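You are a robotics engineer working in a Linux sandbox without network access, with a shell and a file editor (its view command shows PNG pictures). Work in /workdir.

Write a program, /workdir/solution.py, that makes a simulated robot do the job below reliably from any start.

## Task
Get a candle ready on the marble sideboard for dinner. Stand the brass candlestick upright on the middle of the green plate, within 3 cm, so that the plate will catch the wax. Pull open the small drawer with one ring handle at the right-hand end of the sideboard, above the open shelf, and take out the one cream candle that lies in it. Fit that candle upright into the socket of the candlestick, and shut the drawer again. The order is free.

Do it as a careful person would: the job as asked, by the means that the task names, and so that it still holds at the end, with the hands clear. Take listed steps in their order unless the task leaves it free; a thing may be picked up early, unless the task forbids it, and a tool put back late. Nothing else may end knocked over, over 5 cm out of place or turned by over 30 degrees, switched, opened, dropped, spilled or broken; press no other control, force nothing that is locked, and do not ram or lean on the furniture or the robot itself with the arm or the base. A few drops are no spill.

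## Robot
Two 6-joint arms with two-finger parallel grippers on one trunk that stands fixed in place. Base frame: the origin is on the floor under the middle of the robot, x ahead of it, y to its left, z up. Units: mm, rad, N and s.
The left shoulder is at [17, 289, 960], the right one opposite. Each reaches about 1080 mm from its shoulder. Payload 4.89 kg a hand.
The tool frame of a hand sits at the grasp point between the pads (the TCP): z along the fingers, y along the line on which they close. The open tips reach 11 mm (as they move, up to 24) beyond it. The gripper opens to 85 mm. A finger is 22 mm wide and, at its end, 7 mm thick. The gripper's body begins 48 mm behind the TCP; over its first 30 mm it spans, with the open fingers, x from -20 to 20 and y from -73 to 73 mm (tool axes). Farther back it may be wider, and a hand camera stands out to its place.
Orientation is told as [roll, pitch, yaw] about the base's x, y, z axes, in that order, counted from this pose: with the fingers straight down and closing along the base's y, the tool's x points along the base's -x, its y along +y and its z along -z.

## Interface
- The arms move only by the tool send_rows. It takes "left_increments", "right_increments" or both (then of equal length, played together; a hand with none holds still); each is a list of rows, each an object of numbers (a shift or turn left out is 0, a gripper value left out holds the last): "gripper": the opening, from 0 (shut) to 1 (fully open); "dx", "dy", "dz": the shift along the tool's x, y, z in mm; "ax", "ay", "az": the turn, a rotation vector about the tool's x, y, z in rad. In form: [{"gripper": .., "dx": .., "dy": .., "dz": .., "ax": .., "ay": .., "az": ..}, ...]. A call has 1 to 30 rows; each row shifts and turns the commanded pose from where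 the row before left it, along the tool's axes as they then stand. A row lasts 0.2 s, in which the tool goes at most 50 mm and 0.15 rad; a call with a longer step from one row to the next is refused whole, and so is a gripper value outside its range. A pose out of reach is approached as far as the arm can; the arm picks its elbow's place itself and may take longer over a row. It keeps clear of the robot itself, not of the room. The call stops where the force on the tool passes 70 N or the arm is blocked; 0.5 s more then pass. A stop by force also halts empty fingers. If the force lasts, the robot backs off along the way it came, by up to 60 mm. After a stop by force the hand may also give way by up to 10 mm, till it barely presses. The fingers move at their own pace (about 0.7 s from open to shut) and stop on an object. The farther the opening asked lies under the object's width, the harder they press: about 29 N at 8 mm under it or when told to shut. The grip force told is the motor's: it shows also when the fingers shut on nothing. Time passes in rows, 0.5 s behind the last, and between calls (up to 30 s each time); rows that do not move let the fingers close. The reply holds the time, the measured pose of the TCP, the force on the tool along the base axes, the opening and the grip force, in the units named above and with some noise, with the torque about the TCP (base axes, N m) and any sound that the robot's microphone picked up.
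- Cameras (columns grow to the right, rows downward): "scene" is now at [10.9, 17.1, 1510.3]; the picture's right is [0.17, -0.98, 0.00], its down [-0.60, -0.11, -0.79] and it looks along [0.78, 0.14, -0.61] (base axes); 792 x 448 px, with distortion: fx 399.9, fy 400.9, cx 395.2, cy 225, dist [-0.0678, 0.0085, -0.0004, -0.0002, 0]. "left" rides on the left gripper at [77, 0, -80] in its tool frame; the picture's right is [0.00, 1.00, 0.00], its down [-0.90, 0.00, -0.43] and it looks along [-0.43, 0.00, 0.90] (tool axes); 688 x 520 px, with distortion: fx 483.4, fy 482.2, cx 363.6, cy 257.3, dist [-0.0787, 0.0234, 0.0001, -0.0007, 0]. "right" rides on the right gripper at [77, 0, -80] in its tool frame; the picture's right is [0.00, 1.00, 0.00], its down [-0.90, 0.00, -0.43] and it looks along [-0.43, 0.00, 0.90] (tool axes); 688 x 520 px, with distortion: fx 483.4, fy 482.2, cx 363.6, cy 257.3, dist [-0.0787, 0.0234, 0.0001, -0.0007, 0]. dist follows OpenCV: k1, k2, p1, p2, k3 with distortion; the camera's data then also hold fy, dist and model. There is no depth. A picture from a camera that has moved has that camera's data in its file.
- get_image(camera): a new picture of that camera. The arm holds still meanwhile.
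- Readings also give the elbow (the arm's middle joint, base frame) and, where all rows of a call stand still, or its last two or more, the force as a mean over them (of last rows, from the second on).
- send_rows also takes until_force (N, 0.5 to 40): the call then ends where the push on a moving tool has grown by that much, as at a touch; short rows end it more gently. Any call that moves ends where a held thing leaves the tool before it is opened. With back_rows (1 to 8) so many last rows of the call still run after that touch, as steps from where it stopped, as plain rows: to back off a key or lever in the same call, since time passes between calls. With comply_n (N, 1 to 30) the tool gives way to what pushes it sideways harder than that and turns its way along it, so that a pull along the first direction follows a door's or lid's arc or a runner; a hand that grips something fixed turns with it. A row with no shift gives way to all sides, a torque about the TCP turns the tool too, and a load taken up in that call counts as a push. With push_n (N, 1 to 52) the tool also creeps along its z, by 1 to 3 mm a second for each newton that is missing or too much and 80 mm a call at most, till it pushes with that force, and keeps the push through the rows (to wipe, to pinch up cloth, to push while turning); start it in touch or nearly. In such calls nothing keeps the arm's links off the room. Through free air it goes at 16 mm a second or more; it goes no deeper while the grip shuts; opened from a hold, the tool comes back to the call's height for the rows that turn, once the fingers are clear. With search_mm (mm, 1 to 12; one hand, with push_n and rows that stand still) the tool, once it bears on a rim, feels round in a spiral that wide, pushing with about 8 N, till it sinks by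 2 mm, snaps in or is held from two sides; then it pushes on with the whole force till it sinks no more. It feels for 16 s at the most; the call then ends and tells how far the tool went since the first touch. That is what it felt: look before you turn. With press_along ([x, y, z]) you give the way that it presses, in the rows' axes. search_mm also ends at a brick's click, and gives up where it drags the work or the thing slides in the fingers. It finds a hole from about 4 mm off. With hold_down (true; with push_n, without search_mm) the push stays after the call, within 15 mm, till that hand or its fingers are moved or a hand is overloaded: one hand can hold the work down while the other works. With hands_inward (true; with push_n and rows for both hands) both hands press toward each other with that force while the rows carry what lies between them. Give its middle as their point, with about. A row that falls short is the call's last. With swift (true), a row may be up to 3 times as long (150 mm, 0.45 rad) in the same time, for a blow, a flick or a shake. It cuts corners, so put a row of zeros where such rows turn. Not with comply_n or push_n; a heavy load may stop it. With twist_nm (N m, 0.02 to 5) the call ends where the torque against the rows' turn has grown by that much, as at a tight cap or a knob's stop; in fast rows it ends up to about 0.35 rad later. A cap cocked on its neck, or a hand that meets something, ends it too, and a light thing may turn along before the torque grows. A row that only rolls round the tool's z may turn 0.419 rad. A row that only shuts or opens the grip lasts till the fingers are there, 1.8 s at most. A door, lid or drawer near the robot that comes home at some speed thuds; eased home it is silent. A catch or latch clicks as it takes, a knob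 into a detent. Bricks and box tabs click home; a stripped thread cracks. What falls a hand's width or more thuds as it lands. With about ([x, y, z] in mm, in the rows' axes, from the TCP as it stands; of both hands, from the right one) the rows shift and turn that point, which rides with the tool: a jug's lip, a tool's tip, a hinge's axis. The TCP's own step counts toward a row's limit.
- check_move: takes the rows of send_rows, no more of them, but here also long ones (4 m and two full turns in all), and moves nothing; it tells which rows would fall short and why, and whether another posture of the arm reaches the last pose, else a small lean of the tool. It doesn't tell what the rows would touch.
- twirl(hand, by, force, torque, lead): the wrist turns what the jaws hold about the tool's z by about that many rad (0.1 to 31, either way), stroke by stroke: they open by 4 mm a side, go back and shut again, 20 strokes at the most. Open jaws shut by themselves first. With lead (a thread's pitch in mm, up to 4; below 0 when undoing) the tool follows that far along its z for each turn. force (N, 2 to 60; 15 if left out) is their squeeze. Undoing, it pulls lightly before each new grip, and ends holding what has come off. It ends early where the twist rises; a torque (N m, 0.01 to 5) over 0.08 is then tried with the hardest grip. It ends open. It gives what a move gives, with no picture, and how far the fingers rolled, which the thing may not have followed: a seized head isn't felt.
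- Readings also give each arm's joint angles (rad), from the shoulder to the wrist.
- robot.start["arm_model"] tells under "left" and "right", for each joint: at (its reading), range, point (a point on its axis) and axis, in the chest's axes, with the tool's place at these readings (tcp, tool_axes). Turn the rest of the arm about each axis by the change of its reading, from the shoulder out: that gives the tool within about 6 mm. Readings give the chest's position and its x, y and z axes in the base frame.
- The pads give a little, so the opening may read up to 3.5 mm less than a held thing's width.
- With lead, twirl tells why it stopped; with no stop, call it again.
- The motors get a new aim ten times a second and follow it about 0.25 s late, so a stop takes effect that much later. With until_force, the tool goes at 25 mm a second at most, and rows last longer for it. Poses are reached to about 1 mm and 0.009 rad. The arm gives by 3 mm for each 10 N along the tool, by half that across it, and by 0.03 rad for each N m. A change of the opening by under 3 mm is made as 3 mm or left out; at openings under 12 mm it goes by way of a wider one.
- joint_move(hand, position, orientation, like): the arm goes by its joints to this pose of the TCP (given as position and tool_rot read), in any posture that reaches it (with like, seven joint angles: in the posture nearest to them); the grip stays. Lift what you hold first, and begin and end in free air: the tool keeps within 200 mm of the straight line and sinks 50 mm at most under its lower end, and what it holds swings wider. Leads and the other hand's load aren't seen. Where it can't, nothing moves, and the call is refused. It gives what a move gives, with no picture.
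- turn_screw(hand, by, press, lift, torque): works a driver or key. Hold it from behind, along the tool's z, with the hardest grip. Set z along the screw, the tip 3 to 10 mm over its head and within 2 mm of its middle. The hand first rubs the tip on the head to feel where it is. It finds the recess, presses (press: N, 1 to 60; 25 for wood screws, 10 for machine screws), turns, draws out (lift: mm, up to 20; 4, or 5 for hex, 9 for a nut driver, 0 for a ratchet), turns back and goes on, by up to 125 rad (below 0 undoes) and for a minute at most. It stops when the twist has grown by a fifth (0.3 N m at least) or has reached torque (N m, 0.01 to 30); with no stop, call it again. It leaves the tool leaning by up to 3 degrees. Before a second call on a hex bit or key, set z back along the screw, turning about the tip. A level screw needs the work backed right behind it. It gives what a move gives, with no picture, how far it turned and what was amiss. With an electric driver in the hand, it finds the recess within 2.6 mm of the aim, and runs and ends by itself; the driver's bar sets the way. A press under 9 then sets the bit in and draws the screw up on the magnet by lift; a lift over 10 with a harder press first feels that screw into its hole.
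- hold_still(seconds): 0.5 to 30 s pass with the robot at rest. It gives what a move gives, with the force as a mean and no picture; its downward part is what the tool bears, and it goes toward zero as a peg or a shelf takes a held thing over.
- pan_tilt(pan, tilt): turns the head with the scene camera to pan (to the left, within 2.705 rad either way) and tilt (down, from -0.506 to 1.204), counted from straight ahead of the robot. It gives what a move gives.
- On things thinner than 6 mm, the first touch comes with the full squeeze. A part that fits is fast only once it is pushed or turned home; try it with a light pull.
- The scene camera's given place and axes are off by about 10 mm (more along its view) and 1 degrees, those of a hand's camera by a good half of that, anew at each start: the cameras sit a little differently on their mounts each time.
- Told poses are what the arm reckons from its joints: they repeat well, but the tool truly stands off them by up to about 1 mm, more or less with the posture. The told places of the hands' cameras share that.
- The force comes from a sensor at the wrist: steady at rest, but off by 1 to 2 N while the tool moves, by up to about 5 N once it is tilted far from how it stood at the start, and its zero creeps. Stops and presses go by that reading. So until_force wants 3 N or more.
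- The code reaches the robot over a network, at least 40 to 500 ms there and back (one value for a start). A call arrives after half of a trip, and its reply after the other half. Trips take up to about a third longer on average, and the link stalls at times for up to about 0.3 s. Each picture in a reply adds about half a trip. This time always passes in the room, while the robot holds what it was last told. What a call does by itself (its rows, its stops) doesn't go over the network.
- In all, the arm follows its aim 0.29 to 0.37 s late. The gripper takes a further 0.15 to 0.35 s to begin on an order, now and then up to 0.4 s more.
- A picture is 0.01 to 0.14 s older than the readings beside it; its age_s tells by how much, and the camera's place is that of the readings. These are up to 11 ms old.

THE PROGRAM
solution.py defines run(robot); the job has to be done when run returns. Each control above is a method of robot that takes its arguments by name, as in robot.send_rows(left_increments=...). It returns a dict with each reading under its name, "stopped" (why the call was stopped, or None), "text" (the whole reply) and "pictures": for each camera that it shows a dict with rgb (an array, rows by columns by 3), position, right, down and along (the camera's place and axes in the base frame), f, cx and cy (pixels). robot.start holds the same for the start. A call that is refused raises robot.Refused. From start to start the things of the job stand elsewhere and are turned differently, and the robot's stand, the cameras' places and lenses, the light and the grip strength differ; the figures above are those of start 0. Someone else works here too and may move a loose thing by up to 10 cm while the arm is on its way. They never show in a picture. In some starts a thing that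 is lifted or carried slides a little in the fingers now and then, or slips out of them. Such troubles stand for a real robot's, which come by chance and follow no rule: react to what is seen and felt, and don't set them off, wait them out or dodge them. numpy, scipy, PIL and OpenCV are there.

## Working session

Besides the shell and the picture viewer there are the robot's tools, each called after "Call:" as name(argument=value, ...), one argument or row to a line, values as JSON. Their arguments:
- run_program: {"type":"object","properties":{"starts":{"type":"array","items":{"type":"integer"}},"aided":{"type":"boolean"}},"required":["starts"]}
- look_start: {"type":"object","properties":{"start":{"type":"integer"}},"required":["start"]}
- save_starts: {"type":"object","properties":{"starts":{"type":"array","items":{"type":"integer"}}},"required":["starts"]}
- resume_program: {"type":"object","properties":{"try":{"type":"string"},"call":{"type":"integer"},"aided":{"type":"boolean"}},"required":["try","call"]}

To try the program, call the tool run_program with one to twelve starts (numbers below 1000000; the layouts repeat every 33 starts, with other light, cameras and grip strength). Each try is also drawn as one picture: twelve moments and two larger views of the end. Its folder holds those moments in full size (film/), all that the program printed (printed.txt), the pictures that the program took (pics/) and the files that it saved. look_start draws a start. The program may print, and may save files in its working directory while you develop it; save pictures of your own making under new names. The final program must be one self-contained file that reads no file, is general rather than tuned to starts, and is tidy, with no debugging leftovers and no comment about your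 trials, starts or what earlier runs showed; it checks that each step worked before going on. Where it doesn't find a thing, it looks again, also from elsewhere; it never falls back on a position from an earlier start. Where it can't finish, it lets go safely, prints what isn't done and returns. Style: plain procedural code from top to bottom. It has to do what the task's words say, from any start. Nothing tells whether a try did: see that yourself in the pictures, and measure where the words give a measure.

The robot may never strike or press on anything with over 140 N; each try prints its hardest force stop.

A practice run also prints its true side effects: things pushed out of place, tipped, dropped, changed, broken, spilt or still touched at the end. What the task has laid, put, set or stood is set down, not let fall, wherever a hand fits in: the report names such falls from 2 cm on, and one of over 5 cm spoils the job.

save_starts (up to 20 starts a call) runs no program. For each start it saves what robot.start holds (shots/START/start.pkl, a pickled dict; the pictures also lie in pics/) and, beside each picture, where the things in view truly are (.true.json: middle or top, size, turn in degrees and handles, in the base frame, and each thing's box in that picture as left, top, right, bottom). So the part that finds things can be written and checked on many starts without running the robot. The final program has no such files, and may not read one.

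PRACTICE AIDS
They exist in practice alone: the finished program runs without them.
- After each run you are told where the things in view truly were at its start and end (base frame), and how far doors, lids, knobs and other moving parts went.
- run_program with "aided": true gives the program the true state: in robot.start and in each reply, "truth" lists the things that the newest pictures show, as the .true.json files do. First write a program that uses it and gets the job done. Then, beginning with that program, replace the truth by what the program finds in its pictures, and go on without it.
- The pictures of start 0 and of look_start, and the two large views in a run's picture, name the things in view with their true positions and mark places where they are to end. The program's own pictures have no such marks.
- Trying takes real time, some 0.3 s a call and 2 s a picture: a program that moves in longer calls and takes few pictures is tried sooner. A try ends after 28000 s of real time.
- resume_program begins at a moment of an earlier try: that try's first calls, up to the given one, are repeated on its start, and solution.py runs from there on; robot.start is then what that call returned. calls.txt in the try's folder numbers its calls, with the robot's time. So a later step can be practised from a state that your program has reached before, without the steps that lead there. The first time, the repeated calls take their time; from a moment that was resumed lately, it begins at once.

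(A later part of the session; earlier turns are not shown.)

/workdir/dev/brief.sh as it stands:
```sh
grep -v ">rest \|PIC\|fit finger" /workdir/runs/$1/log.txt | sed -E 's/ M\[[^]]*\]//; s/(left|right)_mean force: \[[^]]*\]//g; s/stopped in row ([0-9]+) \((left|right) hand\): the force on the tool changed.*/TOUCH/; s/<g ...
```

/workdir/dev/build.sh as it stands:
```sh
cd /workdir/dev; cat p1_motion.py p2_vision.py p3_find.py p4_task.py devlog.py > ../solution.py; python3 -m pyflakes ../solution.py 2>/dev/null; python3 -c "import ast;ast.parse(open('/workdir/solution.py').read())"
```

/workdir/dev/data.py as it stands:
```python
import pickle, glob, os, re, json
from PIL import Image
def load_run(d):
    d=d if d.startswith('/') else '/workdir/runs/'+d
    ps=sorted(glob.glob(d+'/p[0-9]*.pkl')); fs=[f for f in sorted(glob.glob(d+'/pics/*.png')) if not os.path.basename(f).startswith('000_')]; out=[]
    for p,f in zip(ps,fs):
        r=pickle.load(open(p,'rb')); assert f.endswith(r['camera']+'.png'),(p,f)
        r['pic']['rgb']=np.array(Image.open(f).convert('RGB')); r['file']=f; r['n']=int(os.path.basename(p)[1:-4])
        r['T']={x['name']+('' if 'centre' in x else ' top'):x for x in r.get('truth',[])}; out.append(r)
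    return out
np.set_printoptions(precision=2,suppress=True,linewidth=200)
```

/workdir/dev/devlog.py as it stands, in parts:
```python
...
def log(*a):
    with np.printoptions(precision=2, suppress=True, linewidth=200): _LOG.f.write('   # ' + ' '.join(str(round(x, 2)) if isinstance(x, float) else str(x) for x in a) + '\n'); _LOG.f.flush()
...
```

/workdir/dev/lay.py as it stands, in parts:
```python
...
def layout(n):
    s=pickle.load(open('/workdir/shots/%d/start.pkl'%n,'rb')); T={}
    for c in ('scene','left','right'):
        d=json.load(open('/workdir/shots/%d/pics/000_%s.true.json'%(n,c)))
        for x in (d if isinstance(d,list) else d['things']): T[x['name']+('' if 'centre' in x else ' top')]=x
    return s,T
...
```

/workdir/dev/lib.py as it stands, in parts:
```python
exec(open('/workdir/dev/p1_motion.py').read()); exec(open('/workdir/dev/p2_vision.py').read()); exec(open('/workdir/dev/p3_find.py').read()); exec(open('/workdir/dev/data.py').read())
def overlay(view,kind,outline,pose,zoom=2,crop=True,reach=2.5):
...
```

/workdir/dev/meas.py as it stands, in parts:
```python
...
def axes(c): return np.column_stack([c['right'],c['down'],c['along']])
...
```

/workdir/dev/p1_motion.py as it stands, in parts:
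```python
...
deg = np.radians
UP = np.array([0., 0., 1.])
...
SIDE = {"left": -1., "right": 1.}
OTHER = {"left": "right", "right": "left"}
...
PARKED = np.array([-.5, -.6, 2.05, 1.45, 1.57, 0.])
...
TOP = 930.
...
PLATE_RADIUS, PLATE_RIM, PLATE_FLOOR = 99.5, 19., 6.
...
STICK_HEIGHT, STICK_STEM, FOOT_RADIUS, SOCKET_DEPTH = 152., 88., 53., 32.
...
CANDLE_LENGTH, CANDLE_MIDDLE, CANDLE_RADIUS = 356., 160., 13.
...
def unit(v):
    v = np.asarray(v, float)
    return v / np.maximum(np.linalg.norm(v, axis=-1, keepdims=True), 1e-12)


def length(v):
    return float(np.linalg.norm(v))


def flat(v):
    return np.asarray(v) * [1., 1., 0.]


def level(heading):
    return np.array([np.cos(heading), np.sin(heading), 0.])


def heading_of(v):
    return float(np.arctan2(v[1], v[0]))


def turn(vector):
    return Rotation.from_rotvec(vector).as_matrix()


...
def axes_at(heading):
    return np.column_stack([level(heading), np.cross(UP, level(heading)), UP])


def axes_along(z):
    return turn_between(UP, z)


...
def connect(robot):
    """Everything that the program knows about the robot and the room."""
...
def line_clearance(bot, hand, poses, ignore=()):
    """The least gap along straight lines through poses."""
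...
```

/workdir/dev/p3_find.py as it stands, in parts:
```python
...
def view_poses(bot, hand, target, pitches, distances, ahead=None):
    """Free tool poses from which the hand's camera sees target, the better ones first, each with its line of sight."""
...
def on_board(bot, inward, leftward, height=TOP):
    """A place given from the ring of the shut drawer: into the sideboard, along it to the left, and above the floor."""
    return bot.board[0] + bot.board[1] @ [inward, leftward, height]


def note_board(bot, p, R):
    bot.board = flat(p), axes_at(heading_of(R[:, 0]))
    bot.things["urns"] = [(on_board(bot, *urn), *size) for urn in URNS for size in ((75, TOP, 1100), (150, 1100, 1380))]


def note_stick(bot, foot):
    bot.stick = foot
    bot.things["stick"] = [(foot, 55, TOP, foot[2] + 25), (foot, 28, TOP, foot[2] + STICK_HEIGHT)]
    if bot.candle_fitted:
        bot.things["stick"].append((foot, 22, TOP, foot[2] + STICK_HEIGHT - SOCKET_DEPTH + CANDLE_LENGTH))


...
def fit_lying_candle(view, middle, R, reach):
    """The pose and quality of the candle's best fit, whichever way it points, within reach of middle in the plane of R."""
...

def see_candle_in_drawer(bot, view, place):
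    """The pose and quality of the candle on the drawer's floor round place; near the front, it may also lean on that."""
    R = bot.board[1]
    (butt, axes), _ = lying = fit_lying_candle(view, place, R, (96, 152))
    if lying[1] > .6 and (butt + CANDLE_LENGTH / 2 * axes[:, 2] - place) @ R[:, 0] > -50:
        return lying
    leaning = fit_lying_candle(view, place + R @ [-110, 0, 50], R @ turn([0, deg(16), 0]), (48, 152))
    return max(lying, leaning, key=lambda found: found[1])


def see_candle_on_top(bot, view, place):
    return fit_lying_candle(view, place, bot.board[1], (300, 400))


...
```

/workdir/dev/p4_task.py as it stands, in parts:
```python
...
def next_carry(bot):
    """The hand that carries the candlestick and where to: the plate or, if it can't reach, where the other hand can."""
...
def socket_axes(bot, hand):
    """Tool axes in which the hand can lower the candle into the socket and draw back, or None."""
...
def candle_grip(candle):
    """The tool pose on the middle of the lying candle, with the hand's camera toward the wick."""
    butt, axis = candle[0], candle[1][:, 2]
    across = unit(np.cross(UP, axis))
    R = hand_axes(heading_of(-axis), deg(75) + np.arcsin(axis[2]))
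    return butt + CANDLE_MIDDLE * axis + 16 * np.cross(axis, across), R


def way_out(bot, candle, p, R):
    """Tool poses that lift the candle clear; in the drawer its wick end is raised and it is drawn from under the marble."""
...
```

View /workdir/runs/019_start7/film.png

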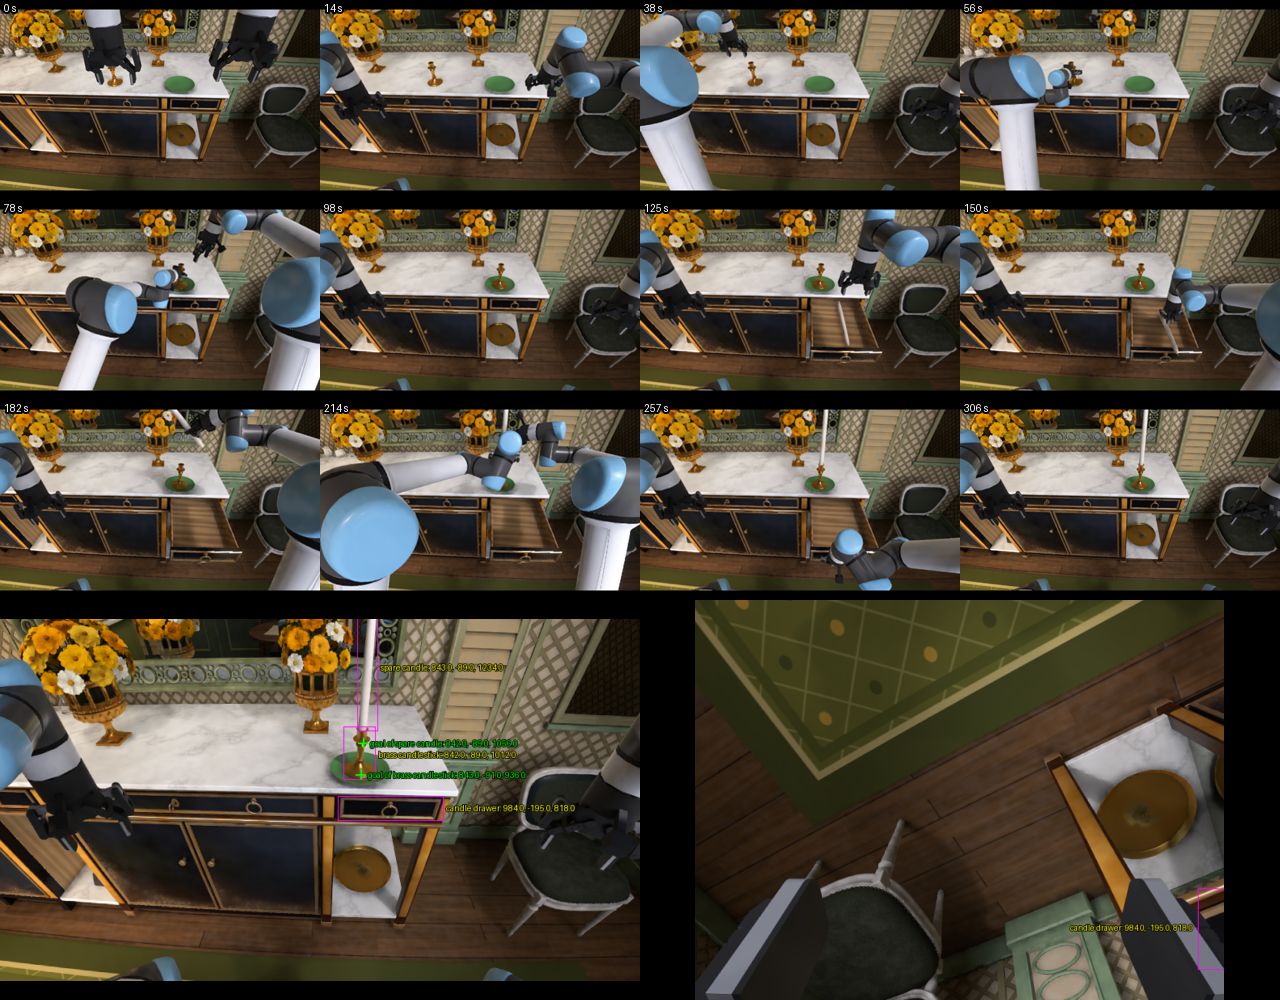

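```bash
cd /workdir; sh dev/brief.sh 019_start4 170 | grep -A22 "FAULT injected"; grep 'fit ring' runs/019_start4/log.txt; sh dev/brief.sh 019_start3 170 | sed -n 1,75p
```

```text
   # FAULT injected
87 fit_candle>take_candle>take_candle>set_fingers t181 r [633.7, -232.9, 900.1] F[-0.1, -0.5, 0.2] op50.0/0.0   
88 fit_candle>take_candle>take_candle>shift>move t182 r [632.6, -231.9, 1010.7] F[-0.2, -0.1, 0.1] op50.0/0.0  
89 fit_candle>find_candle>views_of>travel t184 r [529.9, -194.3, 1147.7] F[-0.1, 0.5, 0.3] op85.2/0.1  
   # fit candle 0.8 [ 436.84 -240.88  805.21] err [  2.81  -4.79 -46.81]
   # fit candle 0.79 [ 437.76 -240.94  804.68] err [  3.73  -4.9  -47.74]
   # fit candle 0.77 [ 781.95 -230.84  807.57] err [ -7.93  -4.34 -42.02]
   # fit candle 0.79 [ 781.66 -230.79  808.07] err [ -8.2   -4.1  -40.13]
   # fit candle 0.46 [ 464.46 -231.4   887.25] err [ 23.32  -0.01 -13.62]
   # fit candle 0.49 [ 463.19 -231.37  886.55] err [ 21.97  -0.44 -14.59]
   # fit candle 0.79 [ 787.88 -231.59  797.75] err [ 5.35  1.47 -2.21]
   # fit candle 0.81 [ 786.34 -231.45  799.51] err [4.13 1.78 0.59]
92 fit_candle>take_candle>take_candle>travel t190 r [618.8, -230.4, 962.7] F[0.0, 0.4, 1.1] op50.0/0.0  
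   # fit candle 0.94 [ 787.   -231.52  799.68] err [ 4.3   0.96 -0.87]
95 fit_candle>take_candle>take_candle>move t193 r [638.0, -231.2, 875.5] F[0.2, -0.1, 0.3] op50.0/0.1  
97 fit_candle>take_candle>take_candle>move t197 r [638.3, -231.7, 846.5] F[0.3, -0.1, 0.4] op50.0/0.0 {'until_force': 4} 
98 fit_candle>take_candle>take_candle>set_fingers t198 r [638.4, -231.7, 846.6] F[0.2, 0.1, 0.4] op23.2/37.9   
99 fit_candle>take_candle>take_candle t200 r [599.4, -232.2, 869.8] F[0.1, 0.1, -1.4] op23.2/38.7  
100 fit_candle>take_candle>take_candle>move t202 r [598.3, -231.6, 1000.1] F[0.1, -0.3, -1.3] op23.2/38.2  
101 fit_candle>insert_candle>insert_candle>travel t210 r [849.5, -111.6, 1311.1] F[-0.3, 2.2, -0.7] op23.2/37.5  
102 fit_candle>insert_candle>insert_candle>travel t213 r [911.1, -92.5, 1289.3] F[-0.3, 2.4, 0.5] op23.2/37.6  
103 fit_candle>insert_candle>insert_candle>socket_views>travel t220 l [887.8, 64.3, 1188.0] F[-2.1, -2.2, -2.4] op84.8/0.1  
104 fit_candle>insert_candle>insert_candle>socket_views>travel t221 l [893.7, 44.5, 1179.0] F[-2.1, -1.6, -2.1] op84.8/0.1  
   # fit ring 0.84 [ 799.96 -194.02  833.44] err 
   # fit ring 0.9 [ 802.98 -194.46  832.41] err 
   # fit ring 0.89 [ 802.   -194.44  832.44] err 
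1 survey>park>travel t3 r [343.5, -421.3, 1116.4] F[-0.3, 0.1, 0.1] op85.1/0.0  
2 survey>park>travel t7 l [342.5, 421.5, 1116.8] F[0.6, -0.3, 0.1] op85.1/0.1  
   # fit slab 0.99 [ 718.54 -218.04    0.  ] err 
   # fit plate 0.77 [819.71 -81.18 928.86] err 
   # fit clear_stick 0.97 [965.02 290.91 923.93] err [-12.58  18.61  -6.07]
5 survey>views_of>travel t13 r [492.4, -249.2, 1115.5] F[0.2, -0.5, 0.2] op85.1/0.0  
   # fit slab 0.84 [ 752.37 -243.79    0.  ] err 
   # fit ring 0.77 [ 746.4  -244.84  835.55] err 
8 survey>park>travel t17 r [343.0, -421.0, 1116.2] F[0.1, 0.1, -0.1] op85.1/0.0  
9 stand_stick>stand_stick>find>views_of>travel t22 r [699.5, -133.8, 1185.5] F[0.6, -0.7, 0.4] op85.1/0.0  
   # fit plate 1.0 [840.8  -99.54 929.97] err [-0.2   0.46 -0.03]
   # fit clear_stick 0.08 [971.65 -55.91 951.57] err [ -21.36 -333.02   19.89]
   # fit clear_stick 0.21 [976.84 272.95 928.75] err [-1.2   1.05 -1.25]
14 stand_stick>stand_stick>park>travel t31 r [343.0, -421.8, 1116.4] F[-0.5, 0.3, -0.1] op85.1/0.1  
15 stand_stick>stand_stick>find>views_of>travel t35 l [835.6, 308.8, 1179.4] F[-0.9, 1.0, 0.4] op85.1/0.0  
   # fit clear_stick 0.95 [977.11 272.1  929.66] err [-0.56 -0.07 -0.34]
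18 stand_stick>stand_stick>park>travel t41 l [342.7, 421.7, 1116.3] F[-0.2, -0.4, -0.1] op85.1/0.0  
19 stand_stick>stand_stick>take_stick>travel t46 l [856.2, 274.8, 1066.5] F[-2.9, 0.4, -0.8] op85.1/0.1  
   # fit clear_stick 0.84 [1054.68  281.29  930.91] err [-1.38  0.25  0.91]
22 stand_stick>stand_stick>take_stick>move t49 l [856.1, 275.1, 1066.5] F[-2.8, 0.3, -0.2] op85.1/0.1   
23 stand_stick>stand_stick>park>travel t53 l [342.4, 420.5, 1116.3] F[0.8, 0.0, -0.4] op85.1/0.1  
24 stand_stick>stand_stick>find>views_of>travel t58 r [719.5, -148.2, 1186.1] F[0.5, 0.1, 0.3] op85.1/0.1  
   # fit plate 1.0 [840.82 -99.31 929.91] err [-0.18  0.69 -0.09]
   # fit clear_stick 0.09 [985.37 -60.29 948.02] err [ -85.94 -345.3    16.36]
   # fit clear_stick 0.33 [1058.18  285.54  926.23] err [ 2.11  4.61 -3.77]
29 stand_stick>stand_stick>park>travel t68 r [342.9, -421.8, 1116.1] F[0.0, 0.3, 0.2] op85.1/0.1  
30 stand_stick>stand_stick>find>views_of>travel t73 l [875.9, 305.7, 1138.5] F[-1.5, 0.4, 0.3] op85.1/0.1  
   # fit clear_stick 0.9 [1054.5   281.63  930.44] err [-1.14  0.52  0.44]
33 stand_stick>stand_stick>park>travel t81 l [343.5, 421.5, 1116.1] F[0.8, 0.0, 0.2] op85.1/0.1  
34 stand_stick>stand_stick>take_stick>travel t86 l [936.1, 262.1, 1067.0] F[-2.4, 0.6, 0.4] op85.1/0.1  
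   # fit clear_stick 0.86 [1053.93  281.15  931.21] err [-1.75  0.23  1.21]
37 stand_stick>stand_stick>take_stick>move t89 l [999.1, 272.2, 1040.3] F[-3.0, -0.2, 0.2] op85.1/0.0  
   # fit clear_stick 0.83 [1054.39  281.21  931.22] err [-1.49  0.26  1.22]
40 stand_stick>stand_stick>take_stick>move t94 l [1054.3, 281.9, 1017.4] F[-3.1, 0.4, -0.5] op85.1/0.0 {'until_force': 6} 
42 stand_stick>stand_stick>take_stick>set_fingers t97 l [1054.3, 281.5, 1017.6] F[-3.7, -1.2, -0.1] op26.5/27.5   
43 stand_stick>stand_stick>carry_stick>carry_stick>move t99 l [1055.3, 281.9, 1073.0] F[-2.8, 0.5, -6.8] op26.5/27.9  
44 stand_stick>stand_stick>carry_stick>carry_stick>move t104 l [840.8, -98.9, 1073.0] F[-2.9, 1.6, -5.2] op26.5/27.5  
45 stand_stick>stand_stick>carry_stick>carry_stick>views_of>travel t108 r [687.8, -195.6, 1135.4] F[0.2, 0.3, 1.4] op85.1/0.1  
   # fit plate 0.77 [841.29 -99.15 930.49] err [0.29 0.85 0.49]
48 stand_stick>stand_stick>carry_stick>carry_stick>set_stick_down>set_stick_down>lower_stick>move t112 l [886.6, -78.4, 1073.2] F[-3.5, 0.2, -5.4] op26.5/27.8  
50 stand_stick>stand_stick>carry_stick>carry_stick>set_stick_down>set_stick_down>lower_stick>move t116 l [886.2, -79.1, 1037.1] F[-4.3, 0.1, -2.9] op26.5/27.9 {'until_for
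   # EARLY 13.3
52 stand_stick>stand_stick>carry_stick>carry_stick>set_stick_down>set_stick_down>shift>move t118 l [886.2, -78.8, 1044.9] F[-2.9, 0.2, -5.8] op26.5/28.5  
53 stand_stick>stand_stick>carry_stick>carry_stick>set_stick_down>set_stick_down>lower_stick>move t120 l [881.0, -76.6, 1044.8] F[-2.6, 1.1, -5.7] op26.5/27.6  
55 stand_stick>stand_stick>carry_stick>carry_stick>set_stick_down>set_stick_down>lower_stick>move t122 l [881.0, -77.1, 1037.2] F[-3.5, 0.0, -2.7] op26.5/28.0 {'until_for
57 stand_stick>stand_stick>carry_stick>carry_stick>set_stick_down>set_stick_down>set_fingers t125 l [881.2, -76.4, 1036.8] F[-3.6, 1.1, -2.3] op34.7/0.6   
58 stand_stick>stand_stick>carry_stick>carry_stick>set_stick_down>set_stick_down>move t127 l [881.2, -76.9, 1024.3] F[-3.7, -1.3, 2.1] op35.2/0.7  
59 stand_stick>stand_stick>carry_stick>carry_stick>back_away>set_fingers t128 l [881.2, -76.9, 1024.6] F[-3.1, 0.6, 0.8] op84.9/0.0   
60 stand_stick>stand_stick>carry_stick>carry_stick>back_away t131 l [773.1, -23.3, 1073.1] F[-2.9, -0.2, 0.0] op84.9/0.0  
61 stand_stick>stand_stick>park>travel t136 l [342.1, 420.6, 1115.1] F[-0.1, 0.3, -0.2] op84.9/0.1  
62 stand_stick>stand_stick>find>views_of>travel t137 r [719.9, -148.6, 1185.9] F[-0.1, 0.4, 0.4] op85.1/0.0  
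   # fit plate 0.88 [840.68 -99.3  930.22] err [-0.32  0.7   0.22]
   # fit clear_stick 0.9 [883.2  -76.07 943.82] err [-0.93  0.54  0.07]
67 stand_stick>stand_stick>park>travel t146 r [342.1, -420.7, 1115.8] F[0.6, 0.3, 0.4] op85.1/0.1  
68 stand_stick>stand_stick>take_stick>travel t151 r [756.0, -114.1, 1079.6] F[0.0, 0.6, 3.6] op85.1/0.2  
   # fit clear_stick 0.32 [912.59 -70.66 942.57] err [40.58  9.9  -0.5 ]
   # fit clear_stick 0.66 [882.17 -76.69 944.58] err [-0.66  0.34  1.01]
71 stand_stick>stand_stick>take_stick>move t155 r [819.6, -97.6, 1055.2] F[0.1, 0.0, 3.2] op85.1/0.1  
   # fit clear_stick 0.23 [906.81 -72.44 940.83] err [34.44  9.05 -2.21]
   # fit clear_stick 0.56 [882.81 -76.46 944.42] err [0.15 0.6  0.87]
74 stand_stick>stand_stick>take_stick>move t161 r [874.2, -83.0, 1032.4] F[0.9, 0.6, 3.5] op85.1/0.1 {'until_force': 6} 
76 stand_stick>stand_stick>take_stick>set_fingers t165 r [874.0, -82.9, 1032.2] F[-0.3, -1.0, 3.3] op26.9/28.0   
77 stand_stick>stand_stick>carry_stick>carry_stick>move t167 r [873.9, -82.8, 1075.0] F[1.3, -0.1, -2.6] op26.9/27.9  
78 stand_stick>stand_stick>carry_stick>carry_stick>move t168 r [840.9, -99.5, 1074.7] F[1.1, -0.1, -2.7] op26.9/27.3  
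79 stand_stick>stand_stick>carry_stick>carry_stick>views_of>travel t173 l [710.5, 25.4, 1134.4] F[-1.1, 0.1, 0.8] op84.9/0.1  
   # fit plate 0.67 [840.58 -99.84 930.35] err [-0.42  0.16  0.35]
82 stand_stick>stand_stick>carry_stick>carry_stick>set_stick_down>set_stick_down>lower_stick>move t176 r [840.9, -99.3, 1074.9] F[1.2, 0.2, -3.2] op26.9/27.2   
84 stand_stick>stand_stick>carry_stick>carry_stick>set_stick_down>set_stick_down>lower_stick>move t181 r [840.4, -99.4, 1028.5] F[1.8, 0.6, -0.2] op26.9/27.7 {'until_forc
86 stand_stick>stand_stick>carry_stick>carry_stick>back_away>set_fingers t185 r [840.1, -100.2, 1027.9] F[0.8, 0.4, 3.8] op85.1/0.1   
87 stand_stick>stand_stick>carry_stick>carry_stick>back_away t187 r [723.8, -130.6, 1075.9] F[0.8, 0.2, 3.3] op85.1/0.0  
88 stand_stick>stand_stick>park>travel t191 r [340.8, -419.2, 1114.5] F[0.2, 0.8, 0.1] op85.1/0.1  
89 stand_stick>stand_stick>find>views_of>travel t196 r [720.4, -149.8, 1184.9] F[0.6, 0.3, 0.6] op85.1/0.0  
   # fit plate 0.92 [840.74 -99.2  930.2 ] err [-0.26  0.8   0.2 ]
   # fit clear_stick 0.88 [847.36 -98.01 936.49] err [-1.54 -0.02  0.49]
94 stand_stick>stand_stick>park>travel t205 l [343.1, 421.7, 1115.6] F[0.3, -0.8, -0.2] op84.9/0.1  
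```

```bash
cd /workdir; grep -h "heard" runs/01[6789]_*/log.txt | sed -E 's/ M\[[^]]*\]//' | cut -c1-330; echo; sh dev/brief.sh 019_start7 200 | grep shut_drawer
```

```text
106 shut_drawer>move t259 r [686.9, -74.5, 847.0] F[-3.3, 1.0, 3.9] op0.0/24.1 {'until_force': 15} heard: thud stopped in row 30 (right hand): the force on the tool changed by as much as was asked; the commanded pose now lies on the row's line, as far along as the tool got
139 shut_drawer>move t296 r [736.9, -126.1, 847.7] F[-12.8, -1.5, -0.1] op0.0/23.3 {'until_force': 15} heard: thud
69 fit_candle>take_candle>take_candle t147 r [552.1, -232.9, 907.8] F[-0.1, 0.2, 0.7] op33.5/0.0  left_mean force: [-0.02, 0.01, 0.16] right_mean force: [-0.33, 0.17, 0.25] heard: thud

120 shut_drawer>travel t251 r [337.0, -128.1, 978.1] F[-0.9, -0.4, -0.2] op0.0/24.3  
121 shut_drawer>move t257 r [336.7, -128.0, 858.4] F[-1.3, -0.4, 0.2] op0.0/24.2 {'until_force': 8} 
122 shut_drawer t273 r [723.4, -125.8, 846.9] F[-7.1, -1.6, 0.1] op0.0/22.6 {'until_force': 25} 
123 shut_drawer>move t280 r [737.1, -125.6, 846.9] F[-18.1, -2.4, -0.2] op0.0/22.8 {'until_force': 15} 
124 shut_drawer>move t283 r [737.0, -125.6, 846.7] F[-7.3, -0.5, -0.2] op0.0/23.2 {'until_force': 15} TOUCH
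125 shut_drawer>shift>move t285 r [677.0, -126.1, 876.9] F[-3.2, 0.0, -0.7] op0.0/24.0  
126 shut_drawer>look_at_ring>travel t286 r [683.5, -195.3, 862.1] F[-2.9, 0.1, -0.7] op85.2/0.1  
129 shut_drawer>park>travel t292 r [342.2, -423.0, 1112.7] F[0.1, -0.7, 0.3] op85.2/0.0  
```

```bash
cd /workdir; for d in runs/01[6789]_*; do echo "$(basename $d): $(grep -E '^[0-9]+ shut_drawer(>move)? ' $d/log.txt | tail -n +2 | sed -E 's/^[0-9]+ [a-z_>]+ (t[0-9]+) . \[([0-9.]+), ([-0-9.]+).*F\[([-0-9.]+),.*op[^ ]+ \{[^}]*\} ?(heard: thud)?( ?stopped in row [0-9]+)?.*/\1 x\2 F\4 \5\6 |/' | tr '\n' ' ')"; done
```

```text
016_start42: t280 x724.7 F-4.7  | t287 x737.3 F-2.3 stopped in row 30 | 
016_start50: t248 x723.0 F-8.5  | t255 x736.9 F-16.8  | t258 x736.9 F-5.8 stopped in row 10 | 
016_start52: t249 x722.4 F-3.9  | t256 x736.8 F-12.1  | t258 x736.7 F-1.1 stopped in row 10 | 
016_start53: t258 x670.8 F0.6  | t264 x686.7 F-2.9  | t267 x686.7 F3.4 stopped in row 11 | 
016_start55: t244 x720.7 F-8.6  | t251 x736.7 F-12.4  | t254 x736.6 F-5.2 stopped in row 10 | 
016_start57: t302 x672.4 F-2.4  | t309 x686.8 F-10.5  | t311 x686.8 F0.5 stopped in row 9 | 
016_start58: t267 x721.4 F-7.0  | t274 x736.8 F-12.9  | t277 x736.8 F-4.4 stopped in row 11 | 
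016_start59: t268 x721.9 F-1.4  | t274 x736.7 F-9.6  | t277 x736.6 F-0.7 stopped in row 10 | 
016_start60: t407 x525.0 F-1.4  | t414 x537.0 F-3.8  | t416 x536.9 F-0.1 stopped in row 10 | 
016_start61: t260 x723.3 F-6.7  | t267 x737.0 F-18.3  | t270 x737.0 F-6.8 stopped in row 11 | 
016_start62: t262 x722.9 F-3.2  | t269 x736.9 F-12.6  | t272 x736.8 F-1.3 stopped in row 10 | 
016_start63: t243 x724.0 F-4.1  | t250 x737.7 F-14.8  | t252 x737.6 F-3.8 stopped in row 9 | 
017_start0: t279 x671.1 F-3.1  | t285 x686.8 F-8.8  | t288 x686.7 F0.1 stopped in row 10 | 
017_start1: t272 x672.8 F-2.5  | t279 x686.5 F-14.1  | t282 x686.5 F-2.3 stopped in row 12 | 
017_start10: t345 x721.2 F-3.4  | t352 x737.1 F-9.0  | t354 x737.0 F-0.9 stopped in row 10 | 
017_start2: t365 x773.7 F-10.0  | t372 x787.4 F-21.1  | t375 x787.4 F-9.8 stopped in row 11 | 
017_start5: t288 x722.5 F-2.9  | t295 x737.3 F-11.1  | t298 x737.2 F-0.3 stopped in row 9 | 
017_start8: t316 x721.1 F-2.4  | t323 x736.9 F-7.7  | t326 x736.8 F1.0 stopped in row 11 | 
018_start11: t252 x674.1 F-5.6  | t259 x686.9 F-3.3 heard: thud stopped in row 30 | 
018_start13: 
018_start3: t258 x721.9 F-3.6  | t264 x736.8 F-11.0  | t267 x736.7 F-0.5 stopped in row 10 | 
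018_start4: 
018_start6: 
018_start7: t289 x721.5 F-7.1  | t296 x736.9 F-12.8 heard: thud | t298 x736.8 F-4.4 stopped in row 10 | 
019_start3: t366 x720.4 F-3.6  | t373 x736.9 F-4.6  | t376 x736.8 F0.0 stopped in row 10 | 
019_start4: t301 x771.7 F-4.5  | t308 x787.2 F-9.8  | t310 x787.1 F-1.5 stopped in row 9 | 
019_start6: t271 x671.7 F-1.5  | t278 x686.6 F-9.9  | t281 x686.5 F0.9 stopped in row 11 | 
019_start7: t273 x723.4 F-7.1  | t280 x737.1 F-18.1  | t283 x737.0 F-7.3 stopped in row 11 | 
```

```bash
cd /workdir/dev; python3 - <<'E'
s=open('p3_find.py').read()
a=s.index('def see_candle_in_drawer('); b=s.index('def see_candle_on_top(')
s=s[:a]+'''def see_candle_in_drawer(bot, view, place):
    """The pose and quality of the candle on the drawer's floor round place; near the front, it may also lean on that."""
    R = bot.board[1]
    (butt, axes), quality = lying = fit_lying_candle(view, place, R, (96, 152))
    near_front = (butt + CANDLE_LENGTH / 2 * axes[:, 2] - place) @ R[:, 0] < -50
    if quality > (.87 if near_front else .6):
        return lying
    leaning = fit_lying_candle(view, place + R @ [-110, 0, 50], R @ turn([0, deg(16), 0]), (48, 152))
    return leaning if leaning[1] > .6 else lying


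'''+s[b:]
open('p3_find.py','w').write(s)
E
cat harness.py lib.py lay.py h1.py; ls ../shots | tr '\n' ' '
```

```text
import pickle as _pk, glob as _gl
def rebuild(robot, run_dir, call):
    """bot as it was in an aided dev run"""
    from PIL import Image
    n=int(run_dir.split('start')[1]); s=_pk.load(open('/workdir/shots/%d/start.pkl'%(n%33),'rb'))
    robot.start={**s,**{k:v for k,v in robot.start.items() if k not in ('pictures',)}}
    d='/workdir/runs/'+run_dir; ps=sorted(_gl.glob(d+'/p[0-9]*.pkl')); fs=[f for f in sorted(_gl.glob(d+'/pics/*.png')) if '/000_' not in f]
    now=robot.hold_still(seconds=.5); robot.start.update(now); bot=connect(robot); T={}
    for hand in SIDE: bot.base[hand]=connect(Record(start=s)).base[hand]
    for p,f in zip(ps,fs):
        r=_pk.load(open(p,'rb')); c=r['camera']
        if int(p[-7:-4])>call: break
        T.update({x['name']+('' if 'centre' in x else ' top'):x for x in r.get('truth',[])})
        if c!='scene' and r[c+'_opening']>84 and bot.mount_quality[c]<.93:
            r['pic']['rgb']=np.array(Image.open(f).convert('RGB')); m,q=camera_mount(r['pic'])
            if q>bot.mount_quality[c]: bot.mount[c],bot.mount_quality[c]=m,q
    D=T['candle drawer']; U=-unit(D['axis']); note_board(bot,np.array(D['handles'][0])+U*D['now'],axes_at(heading_of(U))); bot.drawer_out=D['now']
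    bot.plate=np.array(T['side plate top']['top']); bot.things['plate']=[(bot.plate,PLATE_RADIUS,TOP,TOP+PLATE_RIM)]; bot.clutter=0.
    b=T['brass candlestick']; note_stick(bot,np.array([*b['centre'][:2],b['foot_top_z'][0]]))
    return bot
def tell(bot,name,cam='scene'):
    bot.robot.get_image(camera=cam); x=bot.robot.truth[name]; print(name,x['centre'],x['tilt'])
exec(open('/workdir/dev/p1_motion.py').read()); exec(open('/workdir/dev/p2_vision.py').read()); exec(open('/workdir/dev/p3_find.py').read()); exec(open('/workdir/dev/data.py').read())
def overlay(view,kind,outline,pose,zoom=2,crop=True,reach=2.5):
    P,N=outline(view,*pose); k=in_picture(view,P); P,N=P[k],N[k]; im=cv2.resize(view.rgb.astype(np.uint8),None,fx=zoom,fy=zoom,interpolation=cv2.INTER_CUBIC)[:,:,::-1].copy()
    if not len(P): return im
    o,w,px=edge_offsets(view,kind,P,N,reach); uv=(project(view,P)+.5)*zoom-.5
    for a,oo,ww in zip(uv,o,w): cv2.circle(im,tuple((a*16).round().astype(int)),16,(0,255,0) if abs(oo)<1.3 and ww>.5 else (0,0,255),-1,cv2.LINE_AA,4)
    if crop: lo=np.maximum(uv.min(0)-30,0).astype(int); hi=(uv.max(0)+30).astype(int); im=im[lo[1]:hi[1],lo[0]:hi[0]]
    return im
def sheet(ims,name='s.png',W=1900):
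    rows=[[]]
    for im in ims:
        if sum(i.shape[1] for i in rows[-1])+im.shape[1]>W and rows[-1]: rows.append([])
        rows[-1].append(im)
    out=[]
    for r in rows:
        h=max(i.shape[0] for i in r); a=np.hstack([np.pad(i,((0,h-i.shape[0]),(0,0),(0,0))) for i in r]); out.append(np.pad(a,((0,4),(0,max(0,W-a.shape[1])),(0,0)))[:,:W])
    cv2.imwrite('/workdir/dev/'+name,np.vstack(out))
def mounts(Rs):
    M={}
    for r in Rs:
        if r['camera']!='scene' and r['camera'] not in M and 'view_from' in r['who']: M[r['camera']]=camera_mount(r['pic'])[0]
    return M

_fit=fit; Q=[]
def fit(*a,**k):
    r=_fit(*a,**k); Q.append(round(r[1],2)); return r
import pickle, json, sys
exec(open('/workdir/dev/lib.py').read())
def layout(n):
    s=pickle.load(open('/workdir/shots/%d/start.pkl'%n,'rb')); T={}
    for c in ('scene','left','right'):
        d=json.load(open('/workdir/shots/%d/pics/000_%s.true.json'%(n,c)))
        for x in (d if isinstance(d,list) else d['things']): T[x['name']+('' if 'centre' in x else ' top')]=x
    return s,T
def setup(n):
    s,T=layout(n); bot=connect(Record(start=s)); D=T['candle drawer']
    ring=np.array(D['handles'][0])+[0,0,24]; U=-unit(D['axis']); V=np.cross(UP,U)
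    bot.board=flat(ring),np.column_stack([U,V,UP]); B=lambda u,v,z: flat(ring)+u*U+v*V+z*UP
    bot.things['urns']=[x for v in (265,1050) for x in ((B(413,v,0),75,TOP,1100),(B(413,v,0),150,1100,1380))]
    for h in SIDE: bot.now[h+'_joint angles']=[-.5,-.3,0,1.9,1.9,1.57,0]
    plate=np.array(T['side plate top']['top']); stick=np.array([*T['brass candlestick']['centre'][:2],TOP]) if 'brass candlestick' in T else None
    return bot,ring,plate,stick,s,T
def run(robot):
    bot=rebuild(robot,'011_start2',30); goal=np.array([879.,2,930])
    shift(bot,'left',14*UP,step=5); set_stick_down(bot,'left',goal); tell(bot,'brass candlestick','left'); back_away(bot,'left'); tell(bot,'brass candlestick','left')
0 1 10 11 12 13 14 15 16 17 18 19 2 20 21 22 23 24 25 26 27 28 29 3 30 31 32 4 5 6 7 8 9 
```

```bash
cd /workdir/dev; cat > t19.py <<'E'
exec(open('/workdir/dev/lay.py').read()); exec(open('/workdir/dev/p4_task.py').read())
from multiprocessing import Pool
def mk(n):
    s,T=layout(n); bot=connect(Record(start=s)); D=T['candle drawer']; U=-unit(D['axis'])
    note_board(bot,np.array(D['handles'][0]),axes_at(heading_of(U))); bot.clutter=0.
    for h in SIDE: bot.now[h+'_joint angles']=list(np.insert(PARKED,2,0))
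    return bot,T
def setp(bot,p): bot.plate=p; bot.things['plate']=[(p,PLATE_RADIUS,TOP,TOP+PLATE_RIM)]
def job(n):
    bot,T=mk(n)
    if 'brass candlestick' not in T or 'side plate top' not in T: return '%d missing'%n
    plate=np.array(T['side plate top']['top']); stick=np.array([*T['brass candlestick']['centre'][:2],TOP]); out=[]
    loc=lambda p:((p-bot.board[0])@bot.board[1])[:2].round()
    for what in ('stick','plate'):
        for a in range(0,360,30):
            d=100*level(deg(a)); st,pl=stick+d*(what=='stick'),plate+d*(what=='plate')
            u,v=loc(st if what=='stick' else pl)
            if u<(40 if what=='stick' else 60) or v<-150 or length((u-413,v-265))<130 or length(flat(st-pl))<155: continue
            setp(bot,pl); note_stick(bot,st); bad=''
            try:
                for k in range(3):
                    h,g=next_carry(bot)
                    if g is bot.plate: break
                    note_stick(bot,g)
                else: bad='loop'
            except Trouble: bad='carry'
            if what=='plate':
                note_stick(bot,pl); bot.drawer_out=385.
                ok=[h for h in SIDE if socket_axes(bot,h) is not None]
                R=bot.board[1]; candle=(on_board(bot,67,-38,806),axes_along(-R[:,0])); p,Rg=candle_grip(candle)
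                way=[(p+95*UP,Rg),(p+25*UP,Rg)]+way_out(bot,candle,p,Rg)[2:]
                ok=[h for h in ok if line_clearance(bot,h,way,('drawer','plate'))>0]
                if not ok: bad+='socket'
                else:
                    ok.sort(key=lambda h:length(p-bot.base[h]))
                    if len(view_poses(bot,OTHER[ok[0]],pl+(STICK_HEIGHT+30)*UP,(10,20,35),(250,300,360,430,500,570)))<2: bad+='eye'
                bot.drawer_out=0.
            if bad: out.append('%s%d:%s(%d,%d)'%(what,a,bad,*(st if what=='stick' else pl)[:2]))
    return '%d stick %s %s plate %s %s '%(n,stick[:2],loc(stick),plate[:2],loc(plate))+' '.join(out)
with Pool(2) as P:
    for o in P.imap(job,range(33)): print(o,flush=True)
E
time python3 t19.py
```

```text
0 stick [998. 324.] [296. 519.] plate [845.  98.] [143. 293.] plate0:socket(945,98)
1 stick [850. 416.] [148. 611.] plate [854.  72.] [152. 267.] plate0:socket(954,72) plate30:socket(940,122) plate330:socket(940,21)
2 stick [1040.  290.] [238. 485.] plate [ 952. -201.] [150.  -6.] stick0:carry(1140,290) stick330:carry(1126,239) plate0:socket(1052,-201) plate30:socket(1038,-151) plate60:socket(1002,-114) plate330:socket(1038,-251)
3 stick [978. 272.] [226. 517.] plate [ 841. -100.] [ 89. 145.] 
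4 stick [886. 389.] [ 84. 584.] plate [913. -94.] [111. 101.] plate0:socket(1013,-94) plate30:socket(999,-44) plate60:socket(963,-7)
5 stick [884. 263.] [132. 508.] plate [ 898. -154.] [146.  91.] 
6 stick [768. 483.] [ 66. 628.] plate [798. -21.] [ 96. 124.] 
7 stick [869. 360.] [117. 555.] plate [843. -91.] [ 91. 104.] 
8 stick [936. 338.] [184. 533.] plate [830. -46.] [ 78. 149.] 
9 stick [878. 168.] [126. 313.] plate [909. -73.] [157.  72.] plate0:socket(1009,-73) plate30:socket(995,-23) plate60:socket(959,13)
10 stick [872. 295.] [120. 490.] plate [898.  11.] [146. 206.] plate0:socket(998,11) plate30:socket(984,60) plate330:socket(984,-39)
11 stick [772. 231.] [ 70. 376.] plate [895.  25.] [193. 170.] plate0:socket(995,25) plate30:socket(981,75) plate60:socket(945,111) plate330:socket(981,-25)
12 stick [929. 294.] [177. 539.] plate [918.  -8.] [166. 237.] plate0:socket(1018,-8) plate30:socket(1004,41) plate60:socket(968,78) plate90:socket(918,92) plate330:socket(1004,-58)
13 stick [1012.  251.] [210. 396.] plate [964. -59.] [162.  86.] stick330:carry(1098,200) plate0:socket(1064,-59) plate30:socket(1050,-9) plate60:socket(1014,27) plate300:socket(1014,-145) plate330:socket(1050,-109)
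14 stick [934. 183.] [232. 378.] plate [907. -33.] [205. 162.] plate0:socket(1007,-33) plate30:loopsocket(993,16) plate330:socket(993,-83)
15 stick [415. 809.] [ 64. 423.] plate [746. 630.] [171.  62.] 
16 stick [412. 848.] [189. 453.] plate [589. 612.] [147. 161.] 
17 stick [953. 255.] [201. 450.] plate [904. -35.] [152. 160.] plate0:socket(1004,-35) plate30:socket(990,14) plate60:socket(954,51) plate330:socket(990,-85)
18 stick [971. 431.] [219. 576.] plate [843. 240.] [ 91. 385.] 
19 stick [911. 329.] [159. 524.] plate [892. -62.] [140. 133.] plate0:socket(992,-62) plate30:socket(978,-12)
20 stick [817. 251.] [115. 396.] plate [811. -83.] [109.  62.] 
21 stick [468. 703.] [126. 412.] plate [687. 580.] [194. 170.] plate30:socket(773,630) plate60:socket(737,666) plate90:socket(687,680)
22 stick [951. 184.] [199. 379.] plate [866. -44.] [114. 151.] plate30:socket(952,5)
23 stick [314. 863.] [ 81. 533.] plate [602. 581.] [ 85. 130.] 
24 stick [989. 360.] [287. 555.] plate [801. -67.] [ 99. 128.] 
25 stick [963. 378.] [211. 523.] plate [ 930. -151.] [178.  -6.] plate0:socket(1030,-151) plate30:socket(1016,-101)
26 stick [948.  87.] [196. 282.] plate [ 876. -165.] [124.  30.] stick330:carry(1034,36)
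27 stick [258. 903.] [119. 601.] plate [602. 642.] [177. 173.] plate30:socket(688,692) plate60:socket(652,728) plate90:socket(602,742)
28 stick [875. 358.] [123. 503.] plate [979. -98.] [227.  47.] plate0:socket(1079,-98) plate30:socket(1065,-48) plate60:socket(1029,-11) plate90:socket(979,2) plate300:socket(1029,-184) plate330:socket(1065,-148)
29 stick [940. 330.] [188. 525.] plate [ 903. -105.] [151.  90.] plate0:socket(1003,-105) plate30:socket(989,-55)
30 stick [785.  90.] [ 33. 235.] plate [ 959. -147.] [207.  -2.] plate0:socket(1059,-147) plate30:socket(1045,-97) plate60:socket(1009,-60) plate330:socket(1045,-197)
31 stick [477. 908.] [228. 450.] plate [692. 489.] [83.  1.] 
32 stick [1015.  335.] [263. 530.] plate [867. -64.] [115. 131.] 
real	1m33.018s
user	2m51.880s
sys	0m6.344s
```

```bash
cd /workdir/runs; python3 - <<'E'
import glob,re,numpy as np
n=0;pm=0;sm=0
for d in sorted(glob.glob('0*_start*')):
    try: L=open(d+'/log.txt').read().split('\n')
    except: continue
    P=[];S=[];took=False;cam=''
    for l in L:
        if ' PIC ' in l: cam=l.split()[-1]
        if 'take_stick>set_fingers' in l: took=True
        m=re.match(r'   # fit (\S+) ([\d.]+) \[(.*?)\]',l)
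        if m and cam!='scene':
            p=np.array(m[3].split(),float)
            if m[1]=='plate' and float(m[2])>.6: P.append(p)
            if m[1] in('stick','clear_stick') and float(m[2])>.75 and not took: S.append(p)
    if len(P)>1 and len(S)>1:
        n+=1; a=np.ptp(np.array(P)[:,:2],axis=0).max(); b=np.array(S)[-1]-S[0]
        if a>8 or np.hypot(*b[:2])>15: print(d,'plate',a.round(),'stick',S[0][:2].round(),b[:2].round(),np.hypot(*b[:2]).round())
print(n)
E
```

```text
010_start0 plate 1.0 stick [999. 324.] [-57. -59.] 82.0
015_start12 plate 1.0 stick [929. 298.] [ 8. 76.] 77.0
016_start53 plate 1.0 stick [818. 255.] [-51. -66.] 84.0
016_start60 plate 11.0 stick [256. 904.] [-1. -2.] 2.0
017_start10 plate 2.0 stick [871. 294.] [-60.  25.] 65.0
017_start8 plate 0.0 stick [936. 340.] [-87. -12.] 87.0
019_start3 plate 1.0 stick [977. 272.] [77.  9.] 78.0
019_start4 plate 1.0 stick [884. 391.] [ 12. -56.] 58.0
41
```

```bash
cd /workdir/dev; sh build.sh; grep -c FAULT ../solution.py
```

```text
0
```

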